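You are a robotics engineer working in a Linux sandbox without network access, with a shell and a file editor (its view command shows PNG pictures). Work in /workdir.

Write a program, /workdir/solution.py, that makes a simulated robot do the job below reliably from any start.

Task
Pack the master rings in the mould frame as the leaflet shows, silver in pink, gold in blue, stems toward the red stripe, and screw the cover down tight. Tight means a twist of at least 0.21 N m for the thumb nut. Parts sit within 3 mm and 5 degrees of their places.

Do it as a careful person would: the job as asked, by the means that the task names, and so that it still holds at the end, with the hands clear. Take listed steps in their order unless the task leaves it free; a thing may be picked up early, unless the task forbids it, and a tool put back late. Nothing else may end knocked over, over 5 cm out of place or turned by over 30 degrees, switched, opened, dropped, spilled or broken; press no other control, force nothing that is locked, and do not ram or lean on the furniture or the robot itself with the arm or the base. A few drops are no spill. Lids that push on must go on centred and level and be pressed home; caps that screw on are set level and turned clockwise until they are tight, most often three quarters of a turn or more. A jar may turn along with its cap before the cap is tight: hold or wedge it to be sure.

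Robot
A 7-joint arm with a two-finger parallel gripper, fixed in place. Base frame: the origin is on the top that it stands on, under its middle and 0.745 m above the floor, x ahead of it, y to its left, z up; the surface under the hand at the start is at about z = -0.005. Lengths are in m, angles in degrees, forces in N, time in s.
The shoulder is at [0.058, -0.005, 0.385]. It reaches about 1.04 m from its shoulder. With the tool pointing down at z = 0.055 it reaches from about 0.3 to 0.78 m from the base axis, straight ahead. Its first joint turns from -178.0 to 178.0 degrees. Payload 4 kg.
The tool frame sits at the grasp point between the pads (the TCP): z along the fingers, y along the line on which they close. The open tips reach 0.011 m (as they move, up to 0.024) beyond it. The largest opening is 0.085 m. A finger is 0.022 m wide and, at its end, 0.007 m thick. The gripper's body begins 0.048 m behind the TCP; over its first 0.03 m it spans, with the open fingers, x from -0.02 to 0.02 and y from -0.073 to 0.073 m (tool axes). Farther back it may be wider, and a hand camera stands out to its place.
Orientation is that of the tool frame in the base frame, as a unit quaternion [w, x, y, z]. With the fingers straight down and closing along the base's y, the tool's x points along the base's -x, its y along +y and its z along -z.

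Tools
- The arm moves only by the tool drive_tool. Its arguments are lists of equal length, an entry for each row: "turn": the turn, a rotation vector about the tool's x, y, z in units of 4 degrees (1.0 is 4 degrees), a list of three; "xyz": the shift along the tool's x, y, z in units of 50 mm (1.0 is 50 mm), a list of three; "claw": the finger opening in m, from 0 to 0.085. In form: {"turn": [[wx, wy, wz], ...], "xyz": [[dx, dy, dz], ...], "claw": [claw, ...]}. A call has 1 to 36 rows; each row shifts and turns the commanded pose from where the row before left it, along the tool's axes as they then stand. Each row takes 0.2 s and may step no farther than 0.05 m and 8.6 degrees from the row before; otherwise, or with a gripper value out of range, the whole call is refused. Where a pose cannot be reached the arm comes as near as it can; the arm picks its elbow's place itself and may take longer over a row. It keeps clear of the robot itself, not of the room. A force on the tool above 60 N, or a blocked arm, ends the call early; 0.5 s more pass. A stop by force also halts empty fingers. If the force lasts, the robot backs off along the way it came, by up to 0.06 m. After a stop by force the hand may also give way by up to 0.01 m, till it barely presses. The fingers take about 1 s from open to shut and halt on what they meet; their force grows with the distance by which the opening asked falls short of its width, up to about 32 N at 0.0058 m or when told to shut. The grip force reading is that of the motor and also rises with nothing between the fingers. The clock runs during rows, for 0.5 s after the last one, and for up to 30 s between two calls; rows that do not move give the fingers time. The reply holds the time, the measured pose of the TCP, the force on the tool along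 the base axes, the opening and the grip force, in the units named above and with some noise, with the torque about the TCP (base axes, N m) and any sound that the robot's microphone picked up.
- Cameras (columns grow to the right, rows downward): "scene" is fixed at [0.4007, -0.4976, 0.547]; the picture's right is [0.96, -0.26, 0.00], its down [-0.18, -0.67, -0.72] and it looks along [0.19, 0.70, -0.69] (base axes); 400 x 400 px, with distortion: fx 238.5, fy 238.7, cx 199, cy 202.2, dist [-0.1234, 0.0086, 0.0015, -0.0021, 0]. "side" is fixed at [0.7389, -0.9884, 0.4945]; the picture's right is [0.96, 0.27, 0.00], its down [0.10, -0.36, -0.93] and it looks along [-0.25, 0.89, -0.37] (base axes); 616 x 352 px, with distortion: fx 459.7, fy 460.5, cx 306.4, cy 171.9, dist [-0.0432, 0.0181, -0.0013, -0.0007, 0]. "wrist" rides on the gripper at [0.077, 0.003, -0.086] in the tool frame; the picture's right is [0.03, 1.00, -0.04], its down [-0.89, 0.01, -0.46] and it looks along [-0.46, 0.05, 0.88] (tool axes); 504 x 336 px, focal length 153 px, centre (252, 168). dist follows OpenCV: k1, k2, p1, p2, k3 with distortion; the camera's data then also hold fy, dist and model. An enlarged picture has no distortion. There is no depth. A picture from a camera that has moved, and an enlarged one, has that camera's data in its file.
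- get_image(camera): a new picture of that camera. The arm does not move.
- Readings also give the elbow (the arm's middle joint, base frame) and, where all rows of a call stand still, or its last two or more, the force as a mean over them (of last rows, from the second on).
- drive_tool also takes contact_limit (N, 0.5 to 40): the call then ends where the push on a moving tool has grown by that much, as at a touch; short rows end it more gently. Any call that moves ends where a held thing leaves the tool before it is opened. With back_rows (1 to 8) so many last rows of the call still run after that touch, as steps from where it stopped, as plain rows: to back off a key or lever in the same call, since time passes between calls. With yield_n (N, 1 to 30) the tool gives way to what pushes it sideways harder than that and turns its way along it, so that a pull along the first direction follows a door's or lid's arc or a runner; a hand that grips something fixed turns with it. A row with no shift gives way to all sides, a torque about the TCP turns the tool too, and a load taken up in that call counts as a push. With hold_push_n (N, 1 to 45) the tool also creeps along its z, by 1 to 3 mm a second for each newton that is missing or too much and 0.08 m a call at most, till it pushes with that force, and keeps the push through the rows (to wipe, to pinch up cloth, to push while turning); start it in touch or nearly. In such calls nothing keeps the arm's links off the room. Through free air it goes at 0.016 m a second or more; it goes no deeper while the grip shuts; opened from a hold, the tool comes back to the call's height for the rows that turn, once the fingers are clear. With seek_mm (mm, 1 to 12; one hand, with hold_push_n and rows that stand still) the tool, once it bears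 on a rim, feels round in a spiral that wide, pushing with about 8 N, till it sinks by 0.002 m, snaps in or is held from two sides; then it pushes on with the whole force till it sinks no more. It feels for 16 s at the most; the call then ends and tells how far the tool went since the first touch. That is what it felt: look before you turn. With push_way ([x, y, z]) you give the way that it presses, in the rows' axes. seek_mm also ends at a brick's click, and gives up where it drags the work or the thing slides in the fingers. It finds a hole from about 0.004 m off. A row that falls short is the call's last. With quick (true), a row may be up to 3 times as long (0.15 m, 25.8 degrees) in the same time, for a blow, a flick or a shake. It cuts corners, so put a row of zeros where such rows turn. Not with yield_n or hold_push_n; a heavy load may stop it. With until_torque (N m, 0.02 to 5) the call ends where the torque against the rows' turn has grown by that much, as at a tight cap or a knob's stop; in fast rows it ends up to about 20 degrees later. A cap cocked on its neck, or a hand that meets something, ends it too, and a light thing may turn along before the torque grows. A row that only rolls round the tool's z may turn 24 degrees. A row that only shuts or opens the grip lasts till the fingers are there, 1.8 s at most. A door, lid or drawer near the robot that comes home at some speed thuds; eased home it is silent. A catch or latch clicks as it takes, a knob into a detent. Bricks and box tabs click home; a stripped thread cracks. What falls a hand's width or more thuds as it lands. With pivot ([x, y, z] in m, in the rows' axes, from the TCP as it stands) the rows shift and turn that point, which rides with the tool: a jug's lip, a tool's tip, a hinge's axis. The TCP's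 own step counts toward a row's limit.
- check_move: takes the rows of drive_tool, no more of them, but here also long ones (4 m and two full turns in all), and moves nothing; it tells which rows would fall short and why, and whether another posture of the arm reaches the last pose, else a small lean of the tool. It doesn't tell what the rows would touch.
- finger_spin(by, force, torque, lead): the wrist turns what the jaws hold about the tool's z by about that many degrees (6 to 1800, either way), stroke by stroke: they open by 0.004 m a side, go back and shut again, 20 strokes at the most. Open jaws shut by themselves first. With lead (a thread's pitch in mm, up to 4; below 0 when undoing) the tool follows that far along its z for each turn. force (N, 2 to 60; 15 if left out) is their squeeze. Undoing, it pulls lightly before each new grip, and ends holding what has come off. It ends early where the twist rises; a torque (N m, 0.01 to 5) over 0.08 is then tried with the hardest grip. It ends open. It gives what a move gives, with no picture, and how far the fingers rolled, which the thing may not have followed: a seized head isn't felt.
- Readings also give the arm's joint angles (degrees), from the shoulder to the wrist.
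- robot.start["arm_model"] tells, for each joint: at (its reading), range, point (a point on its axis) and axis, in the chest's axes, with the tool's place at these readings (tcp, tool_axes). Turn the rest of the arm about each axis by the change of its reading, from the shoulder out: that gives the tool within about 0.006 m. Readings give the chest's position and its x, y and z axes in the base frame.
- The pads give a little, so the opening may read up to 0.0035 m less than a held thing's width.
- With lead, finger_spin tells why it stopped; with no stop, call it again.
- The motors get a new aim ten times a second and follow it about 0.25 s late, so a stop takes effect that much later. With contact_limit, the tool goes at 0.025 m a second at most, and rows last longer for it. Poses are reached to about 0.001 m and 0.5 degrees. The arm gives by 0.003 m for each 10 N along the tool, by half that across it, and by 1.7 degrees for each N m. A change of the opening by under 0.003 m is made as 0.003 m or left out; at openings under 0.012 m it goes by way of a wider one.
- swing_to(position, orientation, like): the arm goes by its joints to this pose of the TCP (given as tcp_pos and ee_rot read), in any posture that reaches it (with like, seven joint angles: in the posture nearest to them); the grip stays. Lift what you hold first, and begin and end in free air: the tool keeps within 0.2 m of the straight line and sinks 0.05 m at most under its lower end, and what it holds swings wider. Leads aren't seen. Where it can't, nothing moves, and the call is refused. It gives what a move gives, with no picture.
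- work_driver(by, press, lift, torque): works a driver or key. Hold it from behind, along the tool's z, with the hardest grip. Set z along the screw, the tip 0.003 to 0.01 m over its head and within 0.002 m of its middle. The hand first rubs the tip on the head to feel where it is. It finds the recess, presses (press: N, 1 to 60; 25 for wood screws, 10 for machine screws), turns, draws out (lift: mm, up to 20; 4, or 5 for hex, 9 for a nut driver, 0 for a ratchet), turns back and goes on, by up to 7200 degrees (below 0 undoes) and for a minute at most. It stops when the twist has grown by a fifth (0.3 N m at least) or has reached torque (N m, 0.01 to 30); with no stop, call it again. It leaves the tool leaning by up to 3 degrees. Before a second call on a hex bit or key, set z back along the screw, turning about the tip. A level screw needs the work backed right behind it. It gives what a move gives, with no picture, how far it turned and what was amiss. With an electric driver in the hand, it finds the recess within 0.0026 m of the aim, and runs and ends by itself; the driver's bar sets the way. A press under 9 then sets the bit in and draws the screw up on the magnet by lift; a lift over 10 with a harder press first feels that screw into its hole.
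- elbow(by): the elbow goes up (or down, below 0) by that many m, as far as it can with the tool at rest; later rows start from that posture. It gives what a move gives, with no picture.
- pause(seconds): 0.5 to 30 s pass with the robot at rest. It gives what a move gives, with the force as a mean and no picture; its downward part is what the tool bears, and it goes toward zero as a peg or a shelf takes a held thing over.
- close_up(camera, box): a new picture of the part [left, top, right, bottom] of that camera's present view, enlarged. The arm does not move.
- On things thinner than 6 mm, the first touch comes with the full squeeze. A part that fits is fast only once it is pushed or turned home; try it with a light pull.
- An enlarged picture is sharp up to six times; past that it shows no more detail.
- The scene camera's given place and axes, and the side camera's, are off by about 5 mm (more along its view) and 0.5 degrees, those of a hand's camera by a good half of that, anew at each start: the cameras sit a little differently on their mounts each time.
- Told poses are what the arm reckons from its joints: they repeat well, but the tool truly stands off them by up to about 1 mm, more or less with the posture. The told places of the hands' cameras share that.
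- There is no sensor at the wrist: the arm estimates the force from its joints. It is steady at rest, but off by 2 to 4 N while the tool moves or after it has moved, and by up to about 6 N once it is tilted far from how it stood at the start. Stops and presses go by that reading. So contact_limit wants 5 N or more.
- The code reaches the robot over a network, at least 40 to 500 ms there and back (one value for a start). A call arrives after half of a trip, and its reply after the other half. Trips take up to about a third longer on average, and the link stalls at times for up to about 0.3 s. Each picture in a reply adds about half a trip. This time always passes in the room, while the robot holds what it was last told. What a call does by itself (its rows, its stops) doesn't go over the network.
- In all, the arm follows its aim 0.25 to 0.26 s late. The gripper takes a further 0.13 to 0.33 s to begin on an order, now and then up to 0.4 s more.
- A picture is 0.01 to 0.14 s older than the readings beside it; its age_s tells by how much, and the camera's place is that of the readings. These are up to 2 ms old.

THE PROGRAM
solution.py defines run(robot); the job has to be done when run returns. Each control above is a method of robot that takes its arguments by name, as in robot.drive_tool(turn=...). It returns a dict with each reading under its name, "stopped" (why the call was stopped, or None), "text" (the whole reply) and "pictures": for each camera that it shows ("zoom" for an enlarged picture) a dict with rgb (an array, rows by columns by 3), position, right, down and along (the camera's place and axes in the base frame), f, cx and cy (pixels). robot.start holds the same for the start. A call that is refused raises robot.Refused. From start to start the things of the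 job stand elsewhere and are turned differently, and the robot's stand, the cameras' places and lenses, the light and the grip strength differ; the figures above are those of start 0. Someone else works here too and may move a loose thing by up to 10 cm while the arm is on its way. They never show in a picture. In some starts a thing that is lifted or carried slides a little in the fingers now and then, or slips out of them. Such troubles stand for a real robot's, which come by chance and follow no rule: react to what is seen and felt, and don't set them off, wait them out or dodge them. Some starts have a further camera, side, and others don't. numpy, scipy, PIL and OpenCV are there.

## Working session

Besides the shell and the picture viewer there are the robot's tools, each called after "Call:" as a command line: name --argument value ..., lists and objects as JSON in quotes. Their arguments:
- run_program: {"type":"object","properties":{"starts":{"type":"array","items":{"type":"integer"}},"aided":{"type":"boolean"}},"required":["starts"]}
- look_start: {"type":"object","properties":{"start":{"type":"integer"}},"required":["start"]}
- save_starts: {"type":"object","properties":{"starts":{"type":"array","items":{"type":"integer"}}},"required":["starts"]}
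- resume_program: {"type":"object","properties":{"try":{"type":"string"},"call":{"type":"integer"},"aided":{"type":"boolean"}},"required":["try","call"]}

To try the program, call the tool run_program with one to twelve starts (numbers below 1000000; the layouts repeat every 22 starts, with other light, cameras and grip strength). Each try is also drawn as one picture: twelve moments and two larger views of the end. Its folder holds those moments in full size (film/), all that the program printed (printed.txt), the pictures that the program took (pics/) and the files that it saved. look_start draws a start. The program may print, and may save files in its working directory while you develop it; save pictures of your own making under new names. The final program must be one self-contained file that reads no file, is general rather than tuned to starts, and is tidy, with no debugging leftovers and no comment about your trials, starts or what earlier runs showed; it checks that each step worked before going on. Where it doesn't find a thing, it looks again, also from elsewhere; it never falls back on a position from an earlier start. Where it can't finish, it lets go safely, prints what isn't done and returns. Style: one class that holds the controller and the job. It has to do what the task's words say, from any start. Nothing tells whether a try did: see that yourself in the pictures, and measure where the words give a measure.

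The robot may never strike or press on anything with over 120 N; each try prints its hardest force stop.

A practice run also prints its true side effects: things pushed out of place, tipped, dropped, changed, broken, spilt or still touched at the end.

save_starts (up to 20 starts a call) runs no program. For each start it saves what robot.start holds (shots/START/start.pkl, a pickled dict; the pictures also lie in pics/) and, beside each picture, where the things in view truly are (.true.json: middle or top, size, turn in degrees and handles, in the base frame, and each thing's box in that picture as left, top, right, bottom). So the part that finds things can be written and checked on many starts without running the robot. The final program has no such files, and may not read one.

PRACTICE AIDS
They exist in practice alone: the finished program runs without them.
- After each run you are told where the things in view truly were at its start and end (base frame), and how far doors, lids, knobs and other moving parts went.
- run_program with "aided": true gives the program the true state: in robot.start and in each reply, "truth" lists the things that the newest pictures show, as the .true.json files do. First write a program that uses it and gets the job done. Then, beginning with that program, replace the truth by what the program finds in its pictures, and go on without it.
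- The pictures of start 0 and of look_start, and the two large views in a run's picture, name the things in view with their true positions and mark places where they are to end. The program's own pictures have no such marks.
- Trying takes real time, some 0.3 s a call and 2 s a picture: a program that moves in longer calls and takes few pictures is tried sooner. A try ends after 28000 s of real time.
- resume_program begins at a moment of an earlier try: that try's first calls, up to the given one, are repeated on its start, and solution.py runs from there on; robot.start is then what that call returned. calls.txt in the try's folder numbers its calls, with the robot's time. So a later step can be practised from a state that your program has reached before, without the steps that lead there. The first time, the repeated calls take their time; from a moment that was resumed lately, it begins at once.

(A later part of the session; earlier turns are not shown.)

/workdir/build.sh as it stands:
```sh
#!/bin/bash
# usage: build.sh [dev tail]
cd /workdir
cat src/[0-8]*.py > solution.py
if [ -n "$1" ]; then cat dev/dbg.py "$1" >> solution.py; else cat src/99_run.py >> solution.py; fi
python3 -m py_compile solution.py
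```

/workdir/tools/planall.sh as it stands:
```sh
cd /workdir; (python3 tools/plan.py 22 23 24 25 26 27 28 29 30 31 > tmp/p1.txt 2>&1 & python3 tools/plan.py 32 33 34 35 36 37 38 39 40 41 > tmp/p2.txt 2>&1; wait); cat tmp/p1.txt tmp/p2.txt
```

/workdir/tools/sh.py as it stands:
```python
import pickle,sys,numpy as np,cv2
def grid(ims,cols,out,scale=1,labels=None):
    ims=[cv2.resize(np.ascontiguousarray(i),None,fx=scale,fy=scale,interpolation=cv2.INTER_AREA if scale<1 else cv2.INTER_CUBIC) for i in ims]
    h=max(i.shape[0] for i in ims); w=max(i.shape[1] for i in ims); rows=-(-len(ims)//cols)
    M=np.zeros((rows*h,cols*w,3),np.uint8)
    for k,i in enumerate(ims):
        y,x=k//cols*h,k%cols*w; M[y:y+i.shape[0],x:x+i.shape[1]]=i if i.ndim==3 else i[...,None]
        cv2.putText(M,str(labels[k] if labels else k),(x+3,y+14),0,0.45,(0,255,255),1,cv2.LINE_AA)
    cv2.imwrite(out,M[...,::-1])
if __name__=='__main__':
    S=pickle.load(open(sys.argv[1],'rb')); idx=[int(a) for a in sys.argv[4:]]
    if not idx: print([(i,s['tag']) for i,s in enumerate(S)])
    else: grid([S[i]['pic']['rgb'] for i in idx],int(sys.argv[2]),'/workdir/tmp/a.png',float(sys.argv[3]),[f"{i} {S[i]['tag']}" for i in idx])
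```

```bash
cd /workdir && cat src/60_finding.py src/80_job.py src/99_run.py
```

```text
    # ------------------------------------------------------------- finding

    def vantage(self, part, attitudes, unlike, distance=0.2, spread=0.42):
        """A tool pose from which a part is seen well, and differently than from other poses."""
        target, boxes, load = part.pose[:3, 3], self.scenery(), self.load()
        if attitudes is None:
            attitudes = [self.attitude(self.bearing(target - SHOULDER), tilt, roll)
                         for tilt in (-15, 0, 15, 30, 45, 60) for roll in range(-135, 136, 45)]
        others = [target - (tool @ self.mount)[:3, 3] for tool in unlike]
        rays = itertools.product((0.1, -0.2, -0.45), (0, 0.45, -0.45), (1,))
        options = []
        for attitude, ray, times in itertools.product(attitudes, rays, (1, 1.3, 1.7, 2.2)):
            sight, tool = attitude[:3, :3] @ ray / norm(ray), attitude.copy()
            tool[:3, 3] = target - sight * distance * times - attitude[:3, :3] @ self.mount[:3, 3]
            apart = [norm(sight - other / norm(other)) for other in others]
            options.append((2 * times + 8 * (1 + sight[2]) + self.difference(self.tool, tool)[1] / 150
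                            + 20 * max(0, spread - min(apart, default=spread)), tool))

        def drawbacks(tool):
            strain = self.strain(tool)
            if np.isinf(strain):
                return strain
            view = self.foresee(tool)
            eye = self.eye(view)[:3, 3]
            model = np.vstack(self.edges(part.kind, self.apply(inv(part.pose), eye)))
            seen = self.visible(view, self.apply(part.pose, model[:, :3] * self.unit),
                                self.blockers(view, part))
            screened = self.room(np.linspace(eye, target, 30)[:-3]).min() < 0.015
            low = max(0, self.table + 0.1 - tool[2, 3])
            return (strain + 8 * (1 - seen.mean()) + 5 * screened + 500 * low
                    + 3 * self.risk(tool, self.gap, boxes, [load], 20 * MM))

        return self.cheapest(options, drawbacks, 30)

    def face(self, part, attitudes=None, unlike=(), **wishes):
        """Goes to a vantage on a part. Tells whether one could be reached."""
        for _ in range(3):
            tool = self.vantage(part, attitudes, unlike, **wishes)
            if tool is None or self.try_travel(tool):
                return tool is not None
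            unlike = [*unlike, tool]
        return False

    def sight(self, part, radius):
        """Looks for a part within radius of its pose. Returns a view and a pose, or None."""
        centre, kind = part.pose[:3, 3], part.kind
        view = self.look(self.around(centre, radius + self.extent(kind)))

        def fitted(pose, freedom, reaches, bonus):
            pose = self.fit([(view, pose)], kind, freedom, part, reaches)
            return self.likeness(view, kind, pose, part) + bonus, pose

        def ranked():
            return sorted(hits, key=lambda hit: -hit[0])

        hits = [fitted(part.pose, (3, 3, part.seat is None, 0, 0, 3), (6, 4, 3, 2), 0.03)]
        if hits[0][0] < 0.9:
            hits += self.detect(view, kind, centre, radius, part, most=5)
        if ranked()[0][0] < 0.9 and part.fallen:
            for (_, pose), (x, y) in itertools.product(hits[:4], LEANS):
                hits.append(fitted(pose @ self.motion((0, 0, 0, x, y, 0)), (9,) * 6,
                                   (12, 8, 6, 4, 3, 2), -0.1))
        for score, pose in ranked():
            colour = self.rubber_colour(view, pose) if kind in RUBBER else part.colour
            if score > 0.6 and part.colour in (None, colour) and not self.taken(part, view, pose):
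                part.colour = colour
                return view, self.nearest_turn(kind, pose, part.pose)
        return None

    def turns(self, kind, pose):
        """The poses in which a part has the same outline."""
        step = 15 if kind in ROUND else 360 if kind in KEYED else 180
        return [pose @ self.turn(Z, yaw) for yaw in range(0, 360, step)]

    def nearest_turn(self, kind, pose, other):
        return min(self.turns(kind, pose), key=lambda turn: self.difference(turn, other)[1])

    def off_sight(self, view, pose, part):
        """How far a part is from the line of sight to a pose."""
        eye = self.eye(view)[:3, 3]
        ray = (pose[:3, 3] - eye) / norm(pose[:3, 3] - eye)
        return norm(np.cross(part.pose[:3, 3] - eye, ray))

    def taken(self, part, view, pose):
        """Whether what a view shows at a pose is a known twin of the part."""
        return any(other is not part and self.off_sight(view, pose, other) < 0.012
                   for other in self.every(part.kind))

    def relocate(self, part, pose):
        """Notes a part's new pose; the parts of the mould go along with each other."""
        part.pose = pose
        for other in self.parts:
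            if other.seat is not None and part.seat is not None:
                other.pose = pose @ inv(part.seat) @ other.seat

    def measure(self, part, sightings):
        """Works out a part's pose from several sightings. Tells whether they agree."""
        tilt = 9 * any(pose[2, 2] < 0.9999 for _, pose in sightings)
        freedom = (9, 9, 9 * (part.seat is None), tilt, tilt, 9)
        self.relocate(part, self.fit(sightings, part.kind, freedom, part, reaches=()))
        return all(self.off_sight(*sighting, part) < 1.8 * MM for sighting in sightings)

    def inspect(self, part, radius):
        """Looks at a part from two sides and measures it. Tells whether it is there."""
        sightings, tools = [], [self.tool]
        while len(sightings) < 2 and len(tools) < 3 + len(sightings):
            if not self.face(part, None, tools, distance=max(0.2, 2 * (radius + self.extent(part.kind)))):
                return False
            tools.append(self.tool)
            sighting = self.sight(part, radius)
            if sighting:
                sightings.append(sighting)
                self.relocate(part, sighting[1])
                radius = 0.02
        if len(sightings) < 2 or not self.measure(part, sightings):
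            return False
        if part.kind == "ring":
            part.warmth = np.mean([self.tint(view, "ring", part.pose) @ (1, -1) for view, _ in sightings])
        return -3 * MM < part.pose[2, 3] - SIZE[part.kind][2] * self.unit - self.table < 0.06

    @staticmethod
    def new_part(kind, pose):
        return SimpleNamespace(kind=kind, pose=pose, origin=pose, seat=None, fallen=False,
                               colour=None, warmth=0.0)

    def find_base(self, views):
        """Finds the base, and measures the parts' scale and the camera's mounting on it."""
        for pose in self.candidates("base", views, self.level("base"))[:3]:
            base, sightings = self.new_part("base", pose), []
            heading = self.bearing(pose[:3, 3] - SHOULDER)
            for roll, distance in ((0, 0.42), (-120, 0.24), (-120, 0.18), (-40, 0.18), (-40, 0.3),
                                   (40, 0.18), (40, 0.18), (120, 0.18), (120, 0.24)):
                attitudes = [self.attitude(heading, tilt, roll) for tilt in (0, 10)]
                lately = [self.tool_in(view) for view, _ in sightings[-3:]]
                if not self.face(base, attitudes, lately, distance=distance, spread=0.8):
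                    continue
                view = self.look(self.around(base.pose[:3, 3], 0.125 if sightings else 0.2))
                hits = [hit for rise in (-0.035, 0, 0.035) for hit in self.detect(
                    view, "base", base.pose[:3, 3] + Z * rise * distance, 0.12)]
                score, seeming = max(hits, key=lambda hit: hit[0], default=(0, None))
                if score > 0.6:
                    if norm((seeming - base.pose)[:2, 3]) > 0.025:
                        sightings = []
                    sightings.append((view, seeming))
                    base.pose = self.above(seeming, pose[2, 3] - seeming[2, 3])
            if len(sightings) > 5 and self.calibrate(base, sightings):
                base.seat, self.base = np.eye(4), base
                self.parts.append(base)
                return
            self.unit, self.correction = MM, np.eye(4)
        raise self.Trouble("the base is not to be seen")

    def calibrate(self, base, sightings):
        def agreed():
            return np.median([self.likeness(view, "base", base.pose) for view, _ in sightings]) > 0.6

        base.pose = self.fit(sightings, "base", (20, 20, 20, 0, 0, 9), calibrate=True)
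        if not agreed():
            return False
        sightings = [(view, base.pose) for view, _ in sightings]
        felt = self.above(base.pose, self.probe(base.pose))
        base.pose = self.fit(sightings, "base", (9, 9, 0, 0, 0, 9), pose=felt, calibrate=True)
        self.table = base.pose[2, 3] - SIZE["base"][2] * self.unit
        return agreed()

    def probe(self, pose):
        """Presses the shut fingers on a face till it gives no more. Returns its height over pose."""
        boxes, options = self.scenery(), []
        for yaw, tilt in itertools.product(range(0, 360, 90), range(-20, 21, 4)):
            tool = pose @ self.attitude(yaw, tilt, 0) @ self.shift(0, 0, -self.tip(0))
            tool = self.above(tool, 0.011 * np.sin(np.radians(abs(tilt))))
            options.append((abs(tilt) / 2 + self.difference(self.tool, tool)[1] / 200, tool))
        tool = self.cheapest(options, lambda tool: self.effort(self.above(tool, 4 * MM), 0, boxes, 0.05))
        if tool is None:
            raise self.Trouble("the mould is out of reach")
        self.travel(self.above(tool, 0.045))
        self.set_claw(0)
        self.feel(self.above(tool, 0.012), 5 * MM, 12)
        heights = [np.inf]
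        for _ in range(5):
            self.feel(self.above(tool, -0.012), 1 * MM, 6)
            self.rest()
            heights.append(self.tool[2, 3] - tool[2, 3])
            if abs(heights[-1] - heights[-2]) < 0.5 * MM:
                break
            self.lift(4 * MM)
        self.lift(0.045)
        return np.mean(heights[-2:])

    def gather(self, kind, poses, radius):
        """Inspects poses until no part of a kind lacks."""
        for pose in poses:
            part = self.new_part(kind, pose)
            free = kind in ROUND or not any(
                self.lies_on(part, other) for other in self.parts if other.kind not in ROUND)
            if len(self.every(kind)) < STOCK[kind] and free and self.inspect(part, radius):
                self.parts.append(part)

    def lies_on(self, part, other, margin=0.0):
        """Whether a part's middle is within the outline of another."""
        offset = np.abs(self.apply(inv(other.pose), part.pose[:3, 3]))[:2]
        return part is not other and np.all(offset < np.multiply(SIZE[other.kind][:2], self.unit / 2) + margin)

    def every(self, kind):
        return [part for part in self.parts if part.kind == kind]

    def search(self, roll):
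        """Surveys the table, and inspects what may be the things that still lack."""
        sweeps, views = self.survey(roll)
        if self.base is None:
            self.heights = self.relief(sweeps)
            self.map_room(0.08)
            self.find_base(views)
            self.heights = self.relief(sweeps)
        for kind, count in STOCK.items():
            if kind != "pin" and len(self.every(kind)) < count:
                self.gather(kind, self.candidates(kind, views, self.level(kind))[:count + 3], 0.03)
        for block in self.every("block"):
            middle = self.shift(*block.pose[:2, 3], self.level("pin"))
            self.gather("pin", [middle] * 4, self.extent("block"))
            if len(self.every("pin")) < 2:
                self.parts = [part for part in self.parts if part is not block]

    def take_stock(self):
        """Finds the base and all the parts, looking again from elsewhere for any that lack."""
        for roll in (0, 25, -25, 0):
            try:
                self.search(roll)
            except self.Trouble:
                self.lift(0.03)
            lacking = [kind for kind, count in STOCK.items() if len(self.every(kind)) < count]
            if not lacking:
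                break
        else:
            raise self.Trouble("not found: " + ", ".join(lacking))
        silver, gold = sorted(self.every("ring"), key=lambda ring: ring.warmth)
        silver.colour, gold.colour = "silver", "gold"
        for part in self.every("ring") + self.every("pad"):
            x, y, height = np.divide(SIZE[part.kind], (2, 2, 1)) * self.unit
            self.rests.append(self.box(part.pose, (-x, -y, self.table - part.pose[2, 3]), (x, y, -height)))
        self.map_room(0.03)

    # ------------------------------------------------------------- the job

    def resting_ways(self, part):
        """The kinds and poses that a part may have after a fall onto the table or another part."""
        kind = "lying pin" if "pin" in part.kind else part.kind
        flat = self.shift(*part.pose[:2, 3], self.table) @ self.turn(Z, self.bearing(part.pose[:3, 0]))
        return [(kind, self.above(flat, (floor + SIZE[kind][2]) * self.unit)) for floor in (0, 14, 30)]

    def find_again(self, part):
        """Looks for a part nearby and then everywhere. Tells whether it was found."""
        def found(kind, pose, radius):
            part.kind = kind
            self.relocate(part, pose)
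            if self.inspect(part, radius):
                return True
            part.kind = known[0]
            self.relocate(part, known[1])
            return False

        known = part.kind, part.pose
        ways = [] if part.seat is not None else self.resting_ways(part)
        if part.fallen:
            ways = ways + [known] + [(part.kind, part.origin)] * (part.kind == "pin")
        elif found(*known, 0.02) or found(*known, 0.13):
            return True
        else:
            ways, part.fallen = [known] + ways, part.seat is None
        if any(found(*way, radius) for radius in (0.05, 0.14) for way in ways):
            return True
        if self.held:
            self.set_aside()
        for roll in (0, 25):
            _, views = self.survey(roll)
            for kind, level in [(kind, pose[2, 3]) for kind, pose in ways[:2]]:
                poses = self.candidates(kind, views, level)[:4]
                if any(found(kind, self.above(pose, level - pose[2, 3]), 0.03) for pose in poses):
                    return True
        return False

    def fetch(self, part, seat):
        """Gets a part into the hand in a way that suits its seat."""
        if part.kind == "nut" and seat is not None and self.at_seat(part, seat, 4 * MM, 0):
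            self.unscrew(part)
        for other in self.every("nut"):
            if (other.seat is None and self.lies_on(other, part, 8 * MM)
                    and other.pose[2, 3] > part.pose[2, 3] + 8 * MM and self.find_again(other)):
                self.fetch(other, None)
        for _ in range(1 if seat is None else 3):
            hold, direct = self.choose_hold(part, seat)
            self.pick(part, hold)
            if direct:
                return
            self.set_aside()
        if seat is not None:
            raise self.Trouble(f"the {part.kind} cannot be taken the right way")

    def at_seat(self, part, seat, distance, angle):
        """Whether a part is over or in its seat, within a distance and an angle."""
        step = inv(self.nearest_turn(part.kind, self.base.pose @ seat, part.pose)) @ part.pose
        return (part.kind != "lying pin" and norm(step[:2, 3]) < distance
                and (part.kind in ROUND or abs(self.bearing(step[:3, 0])) < angle))

    def confirm(self, part, seat):
        """Checks that a part sits in its seat. Parts in the frame are pressed home for that."""
        if part.kind in SUNK:
            frame, goal = self.every("frame")[0], self.base.pose @ seat
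            height = self.probe(goal @ self.shift(0, -4 * MM * (part.kind != "pad"), 0))
            sighting = self.face(frame, distance=0.17) and self.sight(frame, 0.015)
            if not sighting:
                raise self.Trouble("the frame is not where it was")
            view, pose = sighting
            self.relocate(frame, pose)
            part.pose = self.fit([(view, self.base.pose @ seat)], part.kind, (1, 1, 0, 0, 0, 1.5), part)
            seen = self.likeness(view, part.kind, part.pose, part) > 0.5
        else:
            seen = self.inspect(part, 0.01)
            height = part.pose[2, 3] - (self.base.pose @ seat)[2, 3]
        if not seen or abs(height) > 2 * MM or not self.at_seat(part, seat, 2.5 * MM, 4):
            raise self.Trouble(f"the {part.kind} does not sit in its place")
        measured = inv(self.base.pose) @ part.pose
        part.seat = measured if part.kind in SUNK else self.nearest_turn(part.kind, seat, measured)
        part.pose, part.fallen = self.base.pose @ part.seat, False

    def withdraw(self):
        """Frees the fingers of what they are not meant to hold, and lifts them."""
        if self.held is None:
            self.set_claw(max(self.claw, self.gap + 5 * MM * self.squeezing()))
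        self.lift(np.clip(self.table + 0.12 - self.tool[2, 3], 0, 0.06))

    def install(self, part, seat):
        """Brings a part to its seat, trying again after mishaps."""
        trouble, confirmations = None, 0
        entrance = self.above(seat, NUT_TRAVEL * self.unit * (part.kind == "nut"))
        for attempt in range(ATTEMPTS):
            try:
                if attempt:
                    self.withdraw()
                    if self.held and (self.held is not part or attempt % 2 == 0):
                        self.set_aside()
                    if not (self.find_again(self.base) and (self.held or self.find_again(part))):
                        break
                if self.held or confirmations == 2 or not self.at_seat(part, seat, 4 * MM, 8):
                    confirmations = 0
                    if self.held is None:
                        self.fetch(part, entrance)
                    self.place(entrance)
                if part.kind == "nut":
                    self.tighten(part)
                confirmations += 1
                return self.confirm(part, seat)
            except self.Trouble as error:
                trouble = error
        raise trouble

    def assemble(self):
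        self.take_stock()
        while self.steps:
            kind, colour, position = self.steps[0]
            part = next(part for part in self.every(kind) if part.seat is None and part.colour == colour)
            seat = self.shift(*np.multiply(position, self.unit))
            if kind == "ring":
                bed = min(self.every("bed"), key=lambda bed: self.difference(bed.seat, seat)[0])
                seat = bed.seat @ self.shift(0, RECESS_Y * self.unit, 0)
            self.install(part, seat)
            self.steps.pop(0)

    def retire(self):
        """Puts down what the hand holds, and takes the hand clear."""
        for _ in range(3):
            try:
                self.withdraw()
                if self.held is None:
                    return
                self.set_aside()
            except (self.Trouble, self.robot.Refused) as error:
                print(f"While letting go: {error}.")

    def run(self):
        try:
            self.assemble()
            print("The mould is packed, and both nuts are tight.")
        except (self.Trouble, self.robot.Refused) as error:
            names = [f"{colour or ''} {kind}".strip() for kind, colour, _ in self.steps]
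            print(f"Stopped: {error}. Not in place: {', '.join(names)}.")
        self.retire()

def run(robot):
    Job(robot).run()
```

```bash
cd /workdir && cat src/70_handling.py; cat dev/t_full.py
```

```text
    # ------------------------------------------------------------ handling

    def hold(self, kind, yaw, tilt, depth, offset=0.0, skew=0.0):
        """A way to hold a part: the tool's pose on it, and the width between the fingers.

        offset moves the fingers along the part; by skew the part turns as they close.
        """
        width = self.unit * {"frame": 2 * WINDOW_X - WINDOW[0],
                             "cover": KNOB}.get(kind, SIZE[kind][int(yaw % 180 == 0)])
        pose, tip = self.attitude(yaw, tilt, 0), self.tip(width)
        face = self.apply(pose, self.shell((-0.011, 0, tip - 0.038), (0.011, 0, tip), MM))
        top = face[:, 2].min() + depth * MM
        pose[:3, 3] = *-face[face[:, 2] < top, :2].mean(axis=0), -top
        pose = self.shift(0, offset * self.unit, KNOB_HEIGHT * self.unit * (kind == "cover")) @ pose
        spare = (8 if kind == "ring" else 12) * MM + 0.03 * np.sin(np.radians(abs(skew)))
        grip = inv(pose)
        if kind == "lying pin":
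            kind, side = "pin", np.sign(offset)
            top = np.multiply(SIZE["lying pin"], (0, side, -1)) * self.unit / 2
            grip = grip @ self.shift(*top) @ self.turn(X, -90 * side)
        return SimpleNamespace(kind=kind, pose=self.turn(Z, skew) @ pose, grip=grip, width=width,
                               opening=min(OPEN, width + spare), depth=depth * MM)

    def effort(self, tool, gap, boxes, rise):
        """A cost for working at a pose and coming down to it from a height."""
        cost = self.strain(tool)
        if np.isfinite(cost):
            cost = max(cost, self.strain(self.above(tool, rise))) + self.risk(tool, gap, boxes)
        return cost

    def best_turn(self, kind, seat, grip, width, boxes):
        """Of the ways round that a part may take its seat, the easiest, and its cost."""
        def tool(turn):
            return self.above(self.base.pose @ turn, HANDLING[kind].release * self.unit) @ inv(grip)

        def twist(turn):
            outward = self.wrist(tool(turn))
            return (1 - outward @ tool(turn)[:3, 0] / norm(outward)) / 2

        def effort(turn):
            return self.effort(tool(turn), width + 6 * MM, boxes, 0.06)

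        best = self.cheapest([(twist(turn), turn) for turn in self.turns(kind, seat)], effort)
        return best, np.inf if best is None else effort(best)

    @staticmethod
    def styles(kind, direct):
        """The arguments of hold, with their costs, for seating a part directly or for shifting it."""
        handling = HANDLING[kind]
        sides = [(0, yaw, 0) for yaw in handling.yaws]
        skews = (0, 8, -8, 15, -15) if kind in RUBBER and not direct else (0,)
        if kind in RUBBER:
            sides += [(abs(offset) / 20, yaw, offset)
                      for yaw in handling.yaws for offset in (8, -8, 15, -15)]
            sides += [] if direct else [(5, 0, 0), (5, 180, 0)]
        if kind == "lying pin":
            sides = [(0, yaw, offset) for yaw in handling.yaws for offset in (10, -10)]
        for (cost, yaw, offset), skew, tilt in itertools.product(sides, skews, range(-40, 66, 5)):
            if not direct or abs(tilt) <= handling.tilt:
                depth = handling.depth + min(abs(tilt) / 20, 1.5)
                if kind in RUBBER and not direct:
                    depth = 9.0
                yield (cost + max(tilt / 10, -tilt / 6) + abs(skew) / 4,
                       (kind, yaw, tilt, depth, offset, skew))

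    def choose_hold(self, part, seat):
        """The best hold on a part, and whether it serves to put the part into its seat."""
        here, there = self.scenery(), self.scenery([part])

        def seating(hold):
            return self.best_turn(hold.kind, seat, hold.grip, hold.width, there)[1]

        def effort(option):
            hold = self.hold(*option[0])
            cost = self.effort(part.pose @ hold.pose, hold.opening, here, 0.04)
            return cost + seating(hold) if option[1] and cost < 60 else cost

        options, detour = [], 0
        if seat is not None:
            direct = sorted(self.styles(part.kind, True))
            options += [(cost, (style, True)) for cost, style in direct]
            detour = 10 + min(20, *(seating(self.hold(*style)) for _, style in direct[:10]))
        if "pin" not in part.kind:
            options += [(cost + detour, (style, False)) for cost, style in self.styles(part.kind, False)]
        option = self.cheapest(options, effort, 60)
        if option is None:
            raise self.Trouble(f"the {part.kind} cannot be reached")
        return self.hold(*option[0]), option[1]

    def close_in(self, part, hover):
        """Comes to a tool pose given in a part's frame, measuring the part on the way.

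        Views in the hand's last attitude come first, since they share the arm's errors.
        """
        expected, tool, near = part.pose, part.pose @ hover, None
        far = (self.face(part, [tool], [tool], distance=0.13 + self.extent(part.kind))
               and self.sight(part, 0.015))
        if far:
            self.relocate(part, far[1])
            near = self.try_travel(part.pose @ hover) and self.sight(part, 0.015)
        if near and self.measure(part, [far, near]):
            self.relocate(part, self.fit([near], part.kind, (1, 1, 0, 0, 0, 0.2), part, pose=part.pose))
        else:
            self.relocate(part, expected)
            if not self.inspect(part, 0.015):
                self.relocate(part, expected)
                raise self.Trouble(f"the {part.kind} is not where it was")
        distance, angle = self.difference(expected, part.pose)
        if distance > 8 * MM or angle > 9:
            raise self.Trouble(f"the {part.kind} has moved")
        distance, angle = self.difference(self.tool, part.pose @ hover)
        if distance > 6 * MM or angle > 6:
            self.travel(part.pose @ hover)

    def pick(self, part, hold):
        """Takes a part and lifts it clear."""
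        self.set_claw(hold.opening)
        self.close_in(part, self.above(hold.pose, hold.depth + 0.022))
        tool = part.pose @ hold.pose
        self.settle(self.above(tool, hold.depth + 2 * MM), 0.4 * MM)
        self.feel(tool, 3 * MM)
        if self.difference(self.tool, tool)[0] > 2 * MM:
            raise self.Trouble(f"the fingers do not get round the {part.kind}")
        if part.kind in SUNK and self.difference(self.tool, tool)[0] > 0.4 * MM:
            self.settle(tool, 0.25 * MM)
        self.set_claw(hold.width - 3.5 * MM if part.kind in RUBBER else 0)
        if abs(self.gap - hold.width) > 4 * MM or not self.squeezing():
            raise self.Trouble(f"the fingers missed the {part.kind}")
        part.kind, part.fallen = hold.kind, False
        part.pose = part.origin = tool @ hold.grip
        self.held, self.grip, self.width = part, hold.grip.copy(), hold.width
        self.grip[::2, 3] = (inv(self.tool) @ part.pose)[::2, 3]
        for x in {"frame": (-50, -25, 0, 25, 50), "bed": (0,)}.get(part.kind, ()):
            self.vacated.append(self.apply(part.pose, X * x * self.unit)[:2])
        self.lift(0.035)

    def check_grip(self):
        """Measures how the held part sits in the fingers."""
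        part, kind = self.held, self.held.kind
        model = f"held {kind}" if kind in ("pin", "ring") else kind
        points = self.apply(self.tool, self.load())
        view = self.look(np.vstack([points + 8 * MM, points - 8 * MM]))
        tool = self.tool_in(view)
        pinch = tool @ self.shift(0, 0, self.tip(self.gap) - HANDLING[kind].depth * MM / 2)
        freedom = (1, 0.5, 0.5, 0.3, 1, 0.3 if kind in ROUND else 1)
        best, grip = 0.0, self.grip
        slides = itertools.product((0, 2, -2, 4, -4, 7, -7), (0, 5, -5, 10, -10, 20, -20))
        for shift, tilt in sorted(slides, key=lambda slide: np.abs(slide) @ (2, 1)):
            doubt = 0.012 * abs(shift) + 0.006 * abs(tilt) + 0.1 * bool(shift or tilt)
            if best < 1 - doubt:
                slid = pinch @ self.motion((shift, 0, 0, 0, tilt, 0)) @ inv(pinch) @ tool @ self.grip
                pose = self.fit([(view, slid)], model, freedom, part, (6, 4, 3, 2), pivot=pinch)
                score = self.likeness(view, model, pose, part) - doubt
                if score > best:
                    best, grip = score, inv(tool) @ pose
        if best > 0.55:
            self.grip = grip
        return best

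    def release(self):
        """Lets the held part go where it is, and lifts the fingers clear."""
        part, self.held = self.held, None
        part.pose = self.tool @ self.grip
        self.set_claw(max(self.gap, self.width - MM) + 4.5 * MM)
        self.lift(0.035)

    def place(self, seat):
        """Puts the held part into its seat, which is given in the base's frame."""
        part, kind, handling = self.held, self.held.kind, HANDLING[self.held.kind]
        host = self.every("frame")[0] if kind in SUNK else self.base
        entry, release = handling.entry * self.unit, handling.release * self.unit
        self.check_grip()
        seat, _ = self.best_turn(kind, seat, self.grip, self.width, self.scenery())
        if seat is None:
            raise self.Trouble(f"the seat of the {kind} is out of reach")
        self.close_in(host, self.above(inv(host.seat) @ seat, entry + 0.015) @ inv(self.grip))
        for distance, direction in NUDGES:
            self.check_grip()
            nudge = self.shift(*self.turn(Z, direction)[:3, 0] * distance * MM)
            tool = self.base.pose @ seat @ nudge @ inv(self.grip)
            self.settle(self.above(tool, entry + 1.5 * MM))
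            touched = self.feel(self.above(tool, -5 * MM), 2 * MM)
            if touched and -3.5 * MM < self.tool[2, 3] - tool[2, 3] < release:
                self.release()
                part.pose = self.base.pose @ seat
                return
            self.move(self.above(tool, entry + 6 * MM), 5 * MM)
        raise self.Trouble(f"the {kind} does not go in")

    def clearing(self):
        """A pose for the held part where a larger one lay and it is easy to take, or None."""
        kind, boxes, options = self.held.kind, self.scenery(), []
        upright, load = self.hold(kind, 90, 0, HANDLING[kind].depth), self.load()
        for spot, yaw in itertools.product(self.vacated, range(0, 360, 15)):
            pose = self.shift(*spot, self.table + SIZE[kind][2] * self.unit) @ self.turn(Z, yaw)
            points = self.apply(pose @ inv(self.grip), load)
            space = min(self.distances(points, boxes).min(), self.room(points).min())
            options.append((self.difference(self.tool @ self.grip, pose)[1] / 180
                            + 30 * max(0, 1 - space / 0.025) ** 2, pose))

        def effort(pose):
            tool = self.above(pose, 3 * MM) @ inv(self.grip)
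            return self.effort(tool, self.gap + 6 * MM, boxes, 0.05) + min(
                self.effort(pose @ turn @ upright.pose, upright.opening, boxes, 0.05)
                for turn in (np.eye(4), self.turn(Z, 180)))

        return self.cheapest(options, effort, 30)

    def set_aside(self):
        """Puts the held part down on a free spot, or else where it was taken from."""
        part, pose = self.held, self.clearing()
        pose = part.origin if pose is None else pose
        tool = pose @ inv(self.grip)
        self.travel(self.above(tool, 0.04))
        self.settle(self.above(tool, 0.015))
        lowest = self.apply(tool, self.skin(self.gap)[0])[:, 2].min()
        self.feel(self.above(tool, max(0.5 * MM, self.table + MM - lowest)), 3 * MM)
        self.release()
        part.pose = pose

    # ------------------------------------------------------------ screwing

    def stroke_plan(self, nut):
        """The holds, STROKE_STEP apart, of the longest clear stroke on a nut."""
        boxes, best = self.scenery([nut]), []
        home = self.above(nut.pose, -self.thread_left(nut))
        heading = self.bearing(nut.pose[:3, 3] - SHOULDER) - self.bearing(nut.pose[:3, 0])
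        for tilt in (0, -8, 8, -15, 15):
            run = []
            for yaw in np.arange(132, -133, -STROKE_STEP):
                hold = self.hold("nut", heading + yaw, tilt, HANDLING["nut"].depth)
                clear = self.effort(home @ hold.pose, hold.opening, boxes, 0.04) < 2.5
                run = run + [hold] if clear else []
                best = max(best, run, key=len)
            if len(best) > 9:
                break
        if len(best) < 7:
            raise self.Trouble("there is no room to turn the nut")
        return best

    def thread_left(self, nut):
        """How far a nut is above the cover."""
        return nut.pose[2, 3] - SIZE["nut"][2] * self.unit - self.every("cover")[0].pose[2, 3]

    def twists(self, poses):
        """The twist readings at rest after each small turn along the poses."""
        readings = []
        for start, end in zip(poses, poses[1:]):
            for pose in self.between(start, end, degrees=3):
                self.follow([pose])
                readings.append(self.reply["moment"][2])
        return readings

    def stroke(self, nut, holds, sense=1, test=False):
        """Turns a nut through holds, and goes back open. Tells whether the nut resisted.

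        A test measures the twist against that of the same turns with open fingers.
        """
        lead = sense * PITCH * self.unit * STROKE_STEP / 360
        sinks = np.minimum(lead * np.arange(len(holds)), max(0, self.thread_left(nut)))
        poses = [self.above(nut.pose, -sink) @ hold.pose for sink, hold in zip(sinks, holds)]
        if test:
            idle = np.mean(self.twists(poses[:3])[1:])
            self.set_claw(0)
            resisted = max(self.twists(poses[2:7])) - idle > TIGHT
        else:
            self.set_claw(0)
            resisted = bool(self.follow(poses[1:], until_torque=2 * TIGHT if sense > 0 else 1.0))
        self.set_claw(holds[0].width + 8 * MM)
        reached = np.argmin([self.difference(self.tool, pose)[1] for pose in poses])
        nut.pose = self.above(nut.pose, -sinks[reached])
        self.follow([nut.pose @ hold.pose for hold in [*holds[reached::-2], holds[0]]], quick=True)
        return resisted

    def straddle(self, nut, hold):
        """Brings the open fingers down beside a nut on its stud."""
        self.set_claw(hold.opening)
        self.close_in(nut, self.above(hold.pose, 0.03))
        self.settle(self.above(nut.pose @ hold.pose, hold.depth + 2 * MM), 0.3 * MM)
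        self.feel(nut.pose @ hold.pose, 3 * MM)

    def tighten(self, nut):
        """Screws a nut down till it has passed the test of its twist twice."""
        holds, passed = self.stroke_plan(nut), 0
        self.straddle(nut, holds[0])
        for _ in range(8 + int(3000 / STROKE_STEP / (len(holds) - 1))):
            if self.stroke(nut, holds) or self.thread_left(nut) < 0.1 * MM:
                passed = passed + 1 if self.stroke(nut, holds, test=True) else 0
            if passed == 2:
                self.lift(0.035)
                return
        raise self.Trouble("the nut does not get tight")

    def unscrew(self, nut):
        """Turns a nut back till it is off the thread."""
        holds = self.stroke_plan(nut)[::-1]
        self.straddle(nut, holds[0])
        for _ in range(4 + int(3000 / STROKE_STEP / (len(holds) - 1))):
            if self.thread_left(nut) < (NUT_TRAVEL + PITCH) * self.unit:
                self.stroke(nut, holds, -1)
        self.lift(0.035)
def run(robot):
    spy = Spy(robot); j = spy.job = Job(spy)
    guarded(spy, j, Job.run)
```

```bash
cd /workdir && cat dev/dbg.py; cat tools/plan.py tools/resume.py tools/ed.py tools/dg.sh tools/ctx.sh; ls tools dev
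```

```text
import pickle, time, traceback
np.set_printoptions(suppress=True, precision=2, linewidth=200)
LOG = open('log.txt', 'w')
def log(*a):
    print(*a, file=LOG, flush=True)
class Spy:
    def __init__(s, robot):
        s.r = robot; s.start = robot.start; s.Refused = robot.Refused; s.shots = []; s.states = {}; s.n = 0; s.job = None; s.truth = robot.start.get('truth')
    def __getattr__(s, name):
        def call(**kw):
            s.states[s.n] = s.state(); s.n += 1
            who = '/'.join(f.name for f in traceback.extract_stack()[:-1] if f.name in vars(Job) and f.name not in ('run', 'follow', 'move'))
            try: r = getattr(s.r, name)(**kw)
            except s.Refused as e:
                s.n -= 1; log(f'#{s.n} {name} REFUSED {who}', e, kw.get('like') and np.round(kw['like'])); raise
            if r.get('truth'): s.truth = r['truth']
            if 'tcp_pos' in r:
                opts = {k: v for k, v in kw.items() if k not in ('turn', 'xyz', 'claw', 'position', 'orientation', 'like')}
                log(f"#{s.n} t{r['time']} {who}", len(kw.get('xyz', ())), opts or '', np.array(r['tcp_pos']) * 1e3, 'q', np.round(r['joint angles']).astype(int), 'F', r['ft_force'], 'M', r['moment'], 'gap', round(r['finger_gap'] * 1e3, 1), r['finger_force'], (r['stopped'] or '')[:70], *[l for l in r['text'].splitlines() if 'sound' in l or 'heard' in l])
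            elif r.get('pictures'):
                pic = next(iter(r['pictures'].values()))
                log(f'#{s.n} shot {len(s.shots)} {who}')
                j = s.job
                s.shots.append(dict(tag='wide' if name == 'get_image' else 'zoom', who=who, T=j.tool.copy(), q=j.joints, gap=j.gap, pic=pic, truth=r.get('truth') or [],
                    state=s.state(), n=s.n))
            return r
        return call
    def state(s):
        return pickle.dumps({k: v for k, v in vars(s.job).items() if k not in ('robot', 'reply', 'lens', 'heights', 'field', 'spectra', 'skins', 'arm', 'outskirts')})
    def dump(s):
        pickle.dump(dict(start=s.start, heights=s.job.heights, states=s.states), open('states.pkl', 'wb'))
        if s.shots:
            s.shots[0]['start'] = s.start; s.shots[0]['heights'] = s.job.heights
            pickle.dump(s.shots, open('shots.pkl', 'wb'))
def fmt(j, p): return f"{np.round(p[:3,3]*1e3,1)} {j.bearing(p[:3,0]):.1f}"
def wrapper(name, after, before=None):
    f = getattr(Job, name)
    def g(self, *a, **k):
        t = time.process_time(); b = before(self, *a, **k) if before else None; r = f(self, *a, **k)
        try: log('DBG', name, after(self, r if before is None else (r, b), *a, **k), f'cpu {time.process_time() - t:.1f}')
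        except Exception as e: log('DBG', name, 'ERR', repr(e))
        return r
    setattr(Job, name, g)
NAME = {'base':'mould clamp base','frame':'double mould frame','cover':'cover plate','bed':'rubber bed','pad':'rubber pad','ring':'master ring','pin':'guide pin','lying pin':'guide pin','nut':'thumb nut','block':'pin block'}
def versus(j, kind, pose, frame=None):
    h = SIZE[kind][2]
    c = j.apply(pose, np.multiply({'base': (0, 0, (STUD_HEIGHT - h) / 2), 'cover': (0, 0, (KNOB_HEIGHT - h) / 2), 'ring': (0, (11 - STEM) / 2, -3)}.get(kind, (0, 0, -h / 2)), j.unit))
    ts = [t for t in j.robot.truth or [] if t['name'] == NAME[kind]]
    if not ts: return ''
    t = min(ts, key=lambda t: norm(t['centre'] - c)); R = (pose if frame is None else frame)[:3, :3]
    dy = 0 if kind in ROUND else j.wrap((t['yaw'] - j.bearing(pose[:3, 0])) * (1 if kind in KEYED else 2)) / (1 if kind in KEYED else 2)
    return f"TRUE {np.round((t['centre'] - c) @ R * 1e3, 1)} yaw {dy:.1f} tilt {t['tilt']}/{np.degrees(np.arccos(min(1, pose[2,2]))):.0f}"
wrapper('sight', lambda j, r, part, radius: f"{part.kind} {part.colour} r{radius:.3f} " + (f"{fmt(j, r[1])} {j.support(r[0], part.kind, r[1], part)}" if r else 'NONE ' + versus(j, part.kind, part.pose)))
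wrapper('measure', lambda j, r, part, s: f"{part.kind} {fmt(j, part.pose)} {r} {versus(j, part.kind, part.pose)}")
wrapper('calibrate', lambda j, r, b, s: f"{r} unit {j.unit*1e3:.4f} table {j.table*1e3:.2f} corr {j.correction[:3,3]*1e3} {j.rotation_vector(j.correction)} {fmt(j, b.pose)}")
wrapper('probe', lambda j, r, *a, **k: f"{r*1e3:.2f}")
wrapper('choose_hold', lambda j, r, part, seat: f"{part.kind} yaw {j.bearing(r[0].pose[:3,0]):.0f} tilt {np.degrees(np.arcsin(r[0].pose[2,0])):.0f} direct {r[1]}")
wrapper('close_in', lambda j, r, part, hover: f"{part.kind} {fmt(j, part.pose)} {versus(j, part.kind, part.pose)}")
wrapper('check_grip', lambda j, r: f"{j.held.kind} {r[0]:.2f} d {np.round((j.grip - r[1])[:3,3]*1e3,1)} {np.round(j.rotation_vector(j.grip @ inv(r[1])),1)} {versus(j, j.held.kind, j.tool @ j.grip, j.tool)}", lambda j: j.grip.copy())
wrapper('place', lambda j, r, seat: f"{r[1].kind} done", lambda j, seat: j.held)
wrapper('confirm', lambda j, r, part, seat: f"{part.kind} {np.round((part.seat - seat)[:3,3]*1e3,1)} {versus(j, part.kind, j.base.pose @ seat)}")
wrapper('stroke', lambda j, r, nut, holds, sense=1, test=False: f"{len(holds)} test {test} {r} left {j.thread_left(nut)*1e3:.2f}")
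wrapper('find_again', lambda j, r, part: f"{part.kind} {r} {fmt(j, part.pose)}")
def _trouble(self, *a):
    Exception.__init__(self, *a); log('DBG TROUBLE', *a, '/'.join(f.name for f in traceback.extract_stack()[:-1] if f.name in vars(Job)))
Job.Trouble.__init__ = _trouble
def resumed(robot, blob):
    import zlib, base64
    d = pickle.loads(zlib.decompress(base64.b64decode(blob)))
    spy = Spy(robot); spy.start = d['start']; spy.n = d['n']; j = spy.job = Job(spy)
    vars(j).update(pickle.loads(d['state'])); j.heights = d['heights']; j.map_room(0.03)
    if 'tcp_pos' in robot.start: j.note(robot.start)
    else: j.rest()
    return spy, j
def guarded(spy, j, body):
    t0 = time.time()
    try: body(j)
    except Exception as e:
        log(traceback.format_exc()); print('FAILED', repr(e))
    finally:
        spy.dump(); print('real', round(time.time() - t0), 'cpu', round(time.process_time()), 'MB', __import__('resource').getrusage(0).ru_maxrss // 1024)
import sys; sys.path.insert(0,'/workdir/tools')
from off import *
S0=pickle.load(open('/workdir/runs/015_start23/shots.pkl','rb'))[:1]
Job.debug=lambda *a: None
def world(n):
    T=pickle.load(open(f'/workdir/data/truth{n}.pkl','rb')); j=blank(S0)
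    b=next(t for t in T if t['name']==NAME['base']); j.unit=b['size'][0]/184; j.table=b['centre'][2]-b['size'][2]/2
    kinds={v:k for k,v in NAME.items()}; H=np.full(CELLS[:2],-1.0); G=j.grid()
    H[np.linalg.norm(G,axis=2)>1.15]=0
    for t in T:
        k=kinds.get(t['name']); top=t['centre'][2]+t['size'][2]/2
        if k:
            top-={'base':STUD_HEIGHT,'cover':KNOB_HEIGHT}.get(k,0)*j.unit
            j.parts.append(j.new_part(k,j.shift(*txy(t),top)@j.turn(Z,t['yaw'])))
        else:
            h=np.array(t['size'])/2; B=j.box(j.shift(*t['centre'])@j.turn(Z,t['yaw']),-h,h); m=j.footprint([B])<=0.002; H[m]=top
            if t['name']=='leaflet': H[m]=np.minimum(top,(j.apply(B[0],np.c_[G[m],H[m]])[:,1]+h[1])*2.2)
    j.base=j.every('base')[0]; j.base.seat=np.eye(4); j.heights=H
    for part in j.every("ring") + j.every("pad"):
        x, y, height = np.divide(SIZE[part.kind], (2, 2, 1)) * j.unit
        j.rests.append(j.box(part.pose, (-x, -y, j.table - part.pose[2, 3]), (x, y, -height)))
    j.map_room(0.03); return j,T
SEATS=[('pin',(0,PIN_Y,31.2)),('pin',(0,-PIN_Y,31.2)),('frame',(0,0,18.4)),('bed',(-WINDOW_X,0,11.5)),('bed',(WINDOW_X,0,11.5)),('ring',(-WINDOW_X,RECESS_Y,11.5)),('ring',(WINDOW_X,RECESS_Y,11.5)),('pad',(-WINDOW_X,0,18.1)),('pad',(WINDOW_X,0,18.1)),('cover',(0,0,23)),('nut',(STUD_X,0,46.5)),('nut',(-STUD_X,0,46.5))]
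def desc(j,h): return f"t{np.degrees(np.arcsin(h.pose[2,0])):.0f}"
if __name__=='__main__':
  for n in map(int,sys.argv[1:]):
    j,T=world(n); out=[]
    for kind,seat in SEATS:
        ps=[p for p in j.every(kind) if p.seat is None]
        if not ps: out.append(kind+':absent'); continue
        p=ps[0]; seat=j.shift(*np.multiply(seat,j.unit)); goal=j.above(j.base.pose@seat,HANDLING[kind].release*j.unit)
        r=np.linalg.norm(p.pose[:2,3]-SHOULDER[:2]); rel=j.wrap(2*(j.bearing(p.pose[:3,1])-j.bearing(p.pose[:3,3]-SHOULDER)))/2; t0=time.time()
        try: h,direct=j.choose_hold(p,seat)
        except j.Trouble: out.append(f"{kind}(r{r:.2f},{rel:.0f}):NONE"); h=None
        if time.time()-t0>10: out.append(f'cpu{time.time()-t0:.0f}')
        if h and direct:
            a=j.effort(p.pose@h.pose,h.opening,j.scenery(),.04); b=j.best_turn(kind,seat,h.grip,h.width,j.scenery([p]))[1]
            if a>4 or b>6 or abs(h.pose[2,0])>.3: out.append(f"{kind}(r{r:.2f},{rel:.0f}):{desc(j,h)} {a:.0f}/{b:.0f}")
        elif h:
            out.append(f"{kind}(r{r:.2f},{rel:.0f}):RELAY {desc(j,h)} {j.effort(p.pose@h.pose,h.opening,j.scenery(),.04):.0f}")
            j.held,j.grip,j.tool,j.gap=p,h.grip,p.pose@h.pose,h.width
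            c=j.clearing(); j.held=None
            if c is None: out.append('NO SPOT')
            else: p.pose=c; h,direct=j.choose_hold(p,seat); out.append(f"-> r{np.linalg.norm(p.pose[:2,3]-SHOULDER[:2]):.2f} {desc(j,h)} {'' if direct else 'AGAIN'}")
        for x in {"frame": (-50, -25, 0, 25, 50), "bed": (0,)}.get(p.kind, ()): j.vacated.append(j.apply(p.pose, X * x * j.unit)[:2])
        p.pose,p.seat=j.base.pose@seat,seat
        if kind=='nut':
            try: hs=j.stroke_plan(p); out+=[f"stroke {len(hs)} {desc(j,hs[0])}"]*(len(hs)<25)
            except j.Trouble: out.append('NO STROKE')
    print(n%22,'; '.join(out),flush=True)
# usage: resume.py try call body.py   (body.py defines body(j))
import sys,pickle,zlib,base64,os,subprocess,re,numpy as np
t,n,body=sys.argv[1],int(sys.argv[2]),sys.argv[3]; d='/workdir/runs/'+t
if os.path.exists(d+'/states.pkl'):
    P=pickle.load(open(d+'/states.pkl','rb')); start,H,state=P['start'],P['heights'],P['states'][n]
else:
    S=pickle.load(open(d+'/shots.pkl','rb')); start,H=S[0]['start'],S[0]['heights']
    k=max(int(m[2]) for m in re.finditer(r'#(\d+) shot (\d+)',open(d+'/log.txt').read()) if int(m[1])<=n); state=S[k]['state']
start=dict(start); w=dict(start['pictures']['wrist']); w['rgb']=np.zeros_like(w['rgb']); start['pictures']={'wrist':w}
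blob=base64.b64encode(zlib.compress(pickle.dumps(dict(start=start,heights=H,state=state,n=n)))).decode()
open('/workdir/tmp/tail.py','w').write(open(body).read()+f"\nBLOB = '{blob}'\ndef run(robot):\n    guarded(*resumed(robot, BLOB), body)\n")
subprocess.run(['/workdir/build.sh','tmp/tail.py'])
def sub(f,a,b):
    f='/workdir/'+f; s=open(f).read(); assert s.count(a)==1,(f,a,s.count(a)); open(f,'w').write(s.replace(a,b))
def method(f,name,text):
    """replace a whole method"""
    import re
    f='/workdir/'+f; s=open(f).read()
    m=re.search(r'(    @\w+\n)?    def '+name+r'\(.*?(?=\n    @|\n    def |\n    # ---|\Z)',s,re.S); assert m,name
    open(f,'w').write(s[:m.start()]+text.strip('\n')+'\n'+s[m.end():] if text else s[:m.start()-1]+s[m.end():])
#!/bin/bash
# dg.sh run 'pattern' [from-pattern]
sed -n "/${3:-.}/,\$p" /workdir/runs/$1/log.txt | grep -E "$2" | sed -E 's/ cpu 0\..//; s/^DBG //; s/assemble\///; s/install\///; s/ +/ /g; s/\[ /[/g; s/ \]/]/g' | cut -c1-${W:-170}
#!/bin/bash
# ctx.sh run 'pattern' before after [nth]
n=$(grep -nE "$2" /workdir/runs/$1/log.txt | sed -n "${5:-1}p" | cut -d: -f1)
sed -n "$((n-$3)),$((n+$4))p" /workdir/runs/$1/log.txt | sed -E 's/ cpu [0-9.]+$//; s/(run\/)*assemble\///; s/install\///; s/ +/ /g; s/q \[[^]]*\] //; s/\[ /[/g; s/ \]/]/g; s/^DBG //; s/ M \[[^]]*\]//; s/ \{[^}]*\}//' | cut -c1-${W:-170}
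dev:
base.py
dbg.py
e1.py
e2.py
e3.py
t_full.py
t_probe.py
t_survey.py

tools:
ba.py
ctx.sh
dg.sh
ed.py
geo.py
maps.py
mont.py
mz.py
off.py
plan.py
planall.sh
resume.py
sh.py
show.py
truth.py
```

```bash
cd /workdir && export OMP_NUM_THREADS=1 && cat tools/off.py | head -30 && time bash tools/planall.sh
```

```text
import sys,glob,pickle,time; sys.path.insert(0,'/workdir/tools')
import numpy as np, cv2
from sh import grid
np.set_printoptions(suppress=True,precision=3,linewidth=180)
ns={}; exec(compile(''.join(open(f).read() for f in sorted(glob.glob('/workdir/src/[0-8]*.py'))),'sol','exec'),ns); globals().update({k:v for k,v in ns.items() if not k.startswith('__')})
def blank(S):
    return Job(SimpleNamespace(start=S[0]['start']))
def restore(S,k):
    j=blank(S); vars(j).update(pickle.loads(S[k]['state'])); j.tool=S[k]['T']; j.joints=S[k]['q']; return j,dev(j,S[k])
def mapim(H,T,sc=2):
    im=cv2.applyColorMap(((H+.04)*700).clip(0,255).astype(np.uint8),cv2.COLORMAP_JET)[...,::-1].copy(); im[H<-.5]=255
    im=cv2.resize(im[::-1,::-1],None,fx=sc,fy=sc,interpolation=cv2.INTER_NEAREST)
    Q=lambda x,y:(int((1.2-y)*100*sc*16),int((1.3-x)*100*sc*16))
    for t in T:
        a=np.radians(t['yaw']); R=np.array([[np.cos(a),-np.sin(a)],[np.sin(a),np.cos(a)]])
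        cv2.polylines(im,[np.array([Q(*(np.array(t['centre'][:2])+R@(np.array(t['size'][:2])/2*s))) for s in ((1,1),(1,-1),(-1,-1),(-1,1))])],True,(0,0,0),1,cv2.LINE_AA,4)
    return im
def dev(j,s):
    j.gap=s['gap']; return j.develop(s['pic'])
def overlay(j,v,kind,pose,im=None,part=None,sc=1):
    if im is None: im=cv2.resize(v.rgb.astype(np.uint8),None,fx=sc,fy=sc,interpolation=cv2.INTER_CUBIC)
    m=j.match_edges(v,kind,pose,j.blockers(v,part),3)
    for u,s,d in zip(j.project(v,j.apply(pose,m.model*j.unit)),m.seen,m.miss):
        if abs(u).max()<2000: cv2.circle(im,tuple((((u+.5)*sc-.5)*16).astype(int)),9,((0,255,0) if d<1.3 else (255,0,0)) if s else (0,0,255),-1,cv2.LINE_AA,4)
    return im
NAME={'base':'mould clamp base','frame':'double mould frame','cover':'cover plate','bed':'rubber bed','pad':'rubber pad','ring':'master ring','pin':'guide pin','nut':'thumb nut','block':'pin block'}
def truths(S):
    out=[]
    for t in S[0]['start']['truth']+[t for s in S for t in s['truth']]:
        if not any(o['name']==t['name'] and np.allclose(o['centre'],t['centre'],atol=.004) for o in out): out.append(t)
0 frame(r0.14,35):t-25 2/1; ring(r0.45,-13):t-5 5/5; pad(r0.83,-90):RELAY t25 0; -> r0.28 t0 
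1 cover(r0.18,22):t-20 0/0
2 ring(r0.50,11):t-5 6/3; pad(r0.85,54):RELAY t45 2; -> r0.28 t0 ; nut(r0.85,27):t45 10/0
3 cover(r0.16,5):t-20 1/0; stroke 21 t-8
4 frame(r0.23,-82):t15 4/0; pad(r0.92,39):RELAY t55 2; -> r0.38 t0 
5 
6 
7 pad(r0.79,68):RELAY t35 2; -> r0.45 t0 ; nut(r0.79,-15):t20 0/0
8 frame(r0.18,-71):t-25 2/2; pad(r0.87,-90):RELAY t35 0; -> r0.37 t0 
9 bed(r0.13,-11):RELAY t-25 0; -> r0.31 t0 ; stroke 13 t-8
10 ring(r0.74,62):t10 1/6; pad(r0.88,42):RELAY t50 2; -> r0.68 t0 
11 
12 bed(r0.44,29):t10 8/0; pad(r0.86,47):RELAY t45 1; -> r0.63 t0 ; cover(r0.19,51):t-20 0/0
13 pad(r0.79,35):RELAY t20 0; -> r0.33 t0 
14 pad(r0.83,-85):RELAY t25 0; -> r0.67 t0 
15 frame(r0.24,15):t-20 0/0; bed(r0.84,-77):RELAY t30 21; -> r0.64 t0 ; pad(r0.80,-57):RELAY t35 2; -> r0.64 t0 
16 frame(r0.17,19):t-20 1/0; pad(r0.80,48):RELAY t30 0; -> r0.46 t0 ; nut(r0.84,30):t-30 1/0
17 pad(r0.88,82):RELAY t40 0; -> r0.41 t0 ; nut(r0.81,-68):t25 0/0
18 frame(r0.18,22):t-20 0/0
19 pad(r0.89,43):RELAY t50 2; -> r0.38 t0 ; nut(r0.84,-22):t30 0/0
real	0m46.830s
user	1m26.666s
sys	0m1.475s
```

```bash
cd /workdir && ./build.sh dev/t_full.py && du -sh runs && df -h . | tail -1
```

```text
2.6G	runs
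/dev/vda        252G  4.6G   77G   6% /
```

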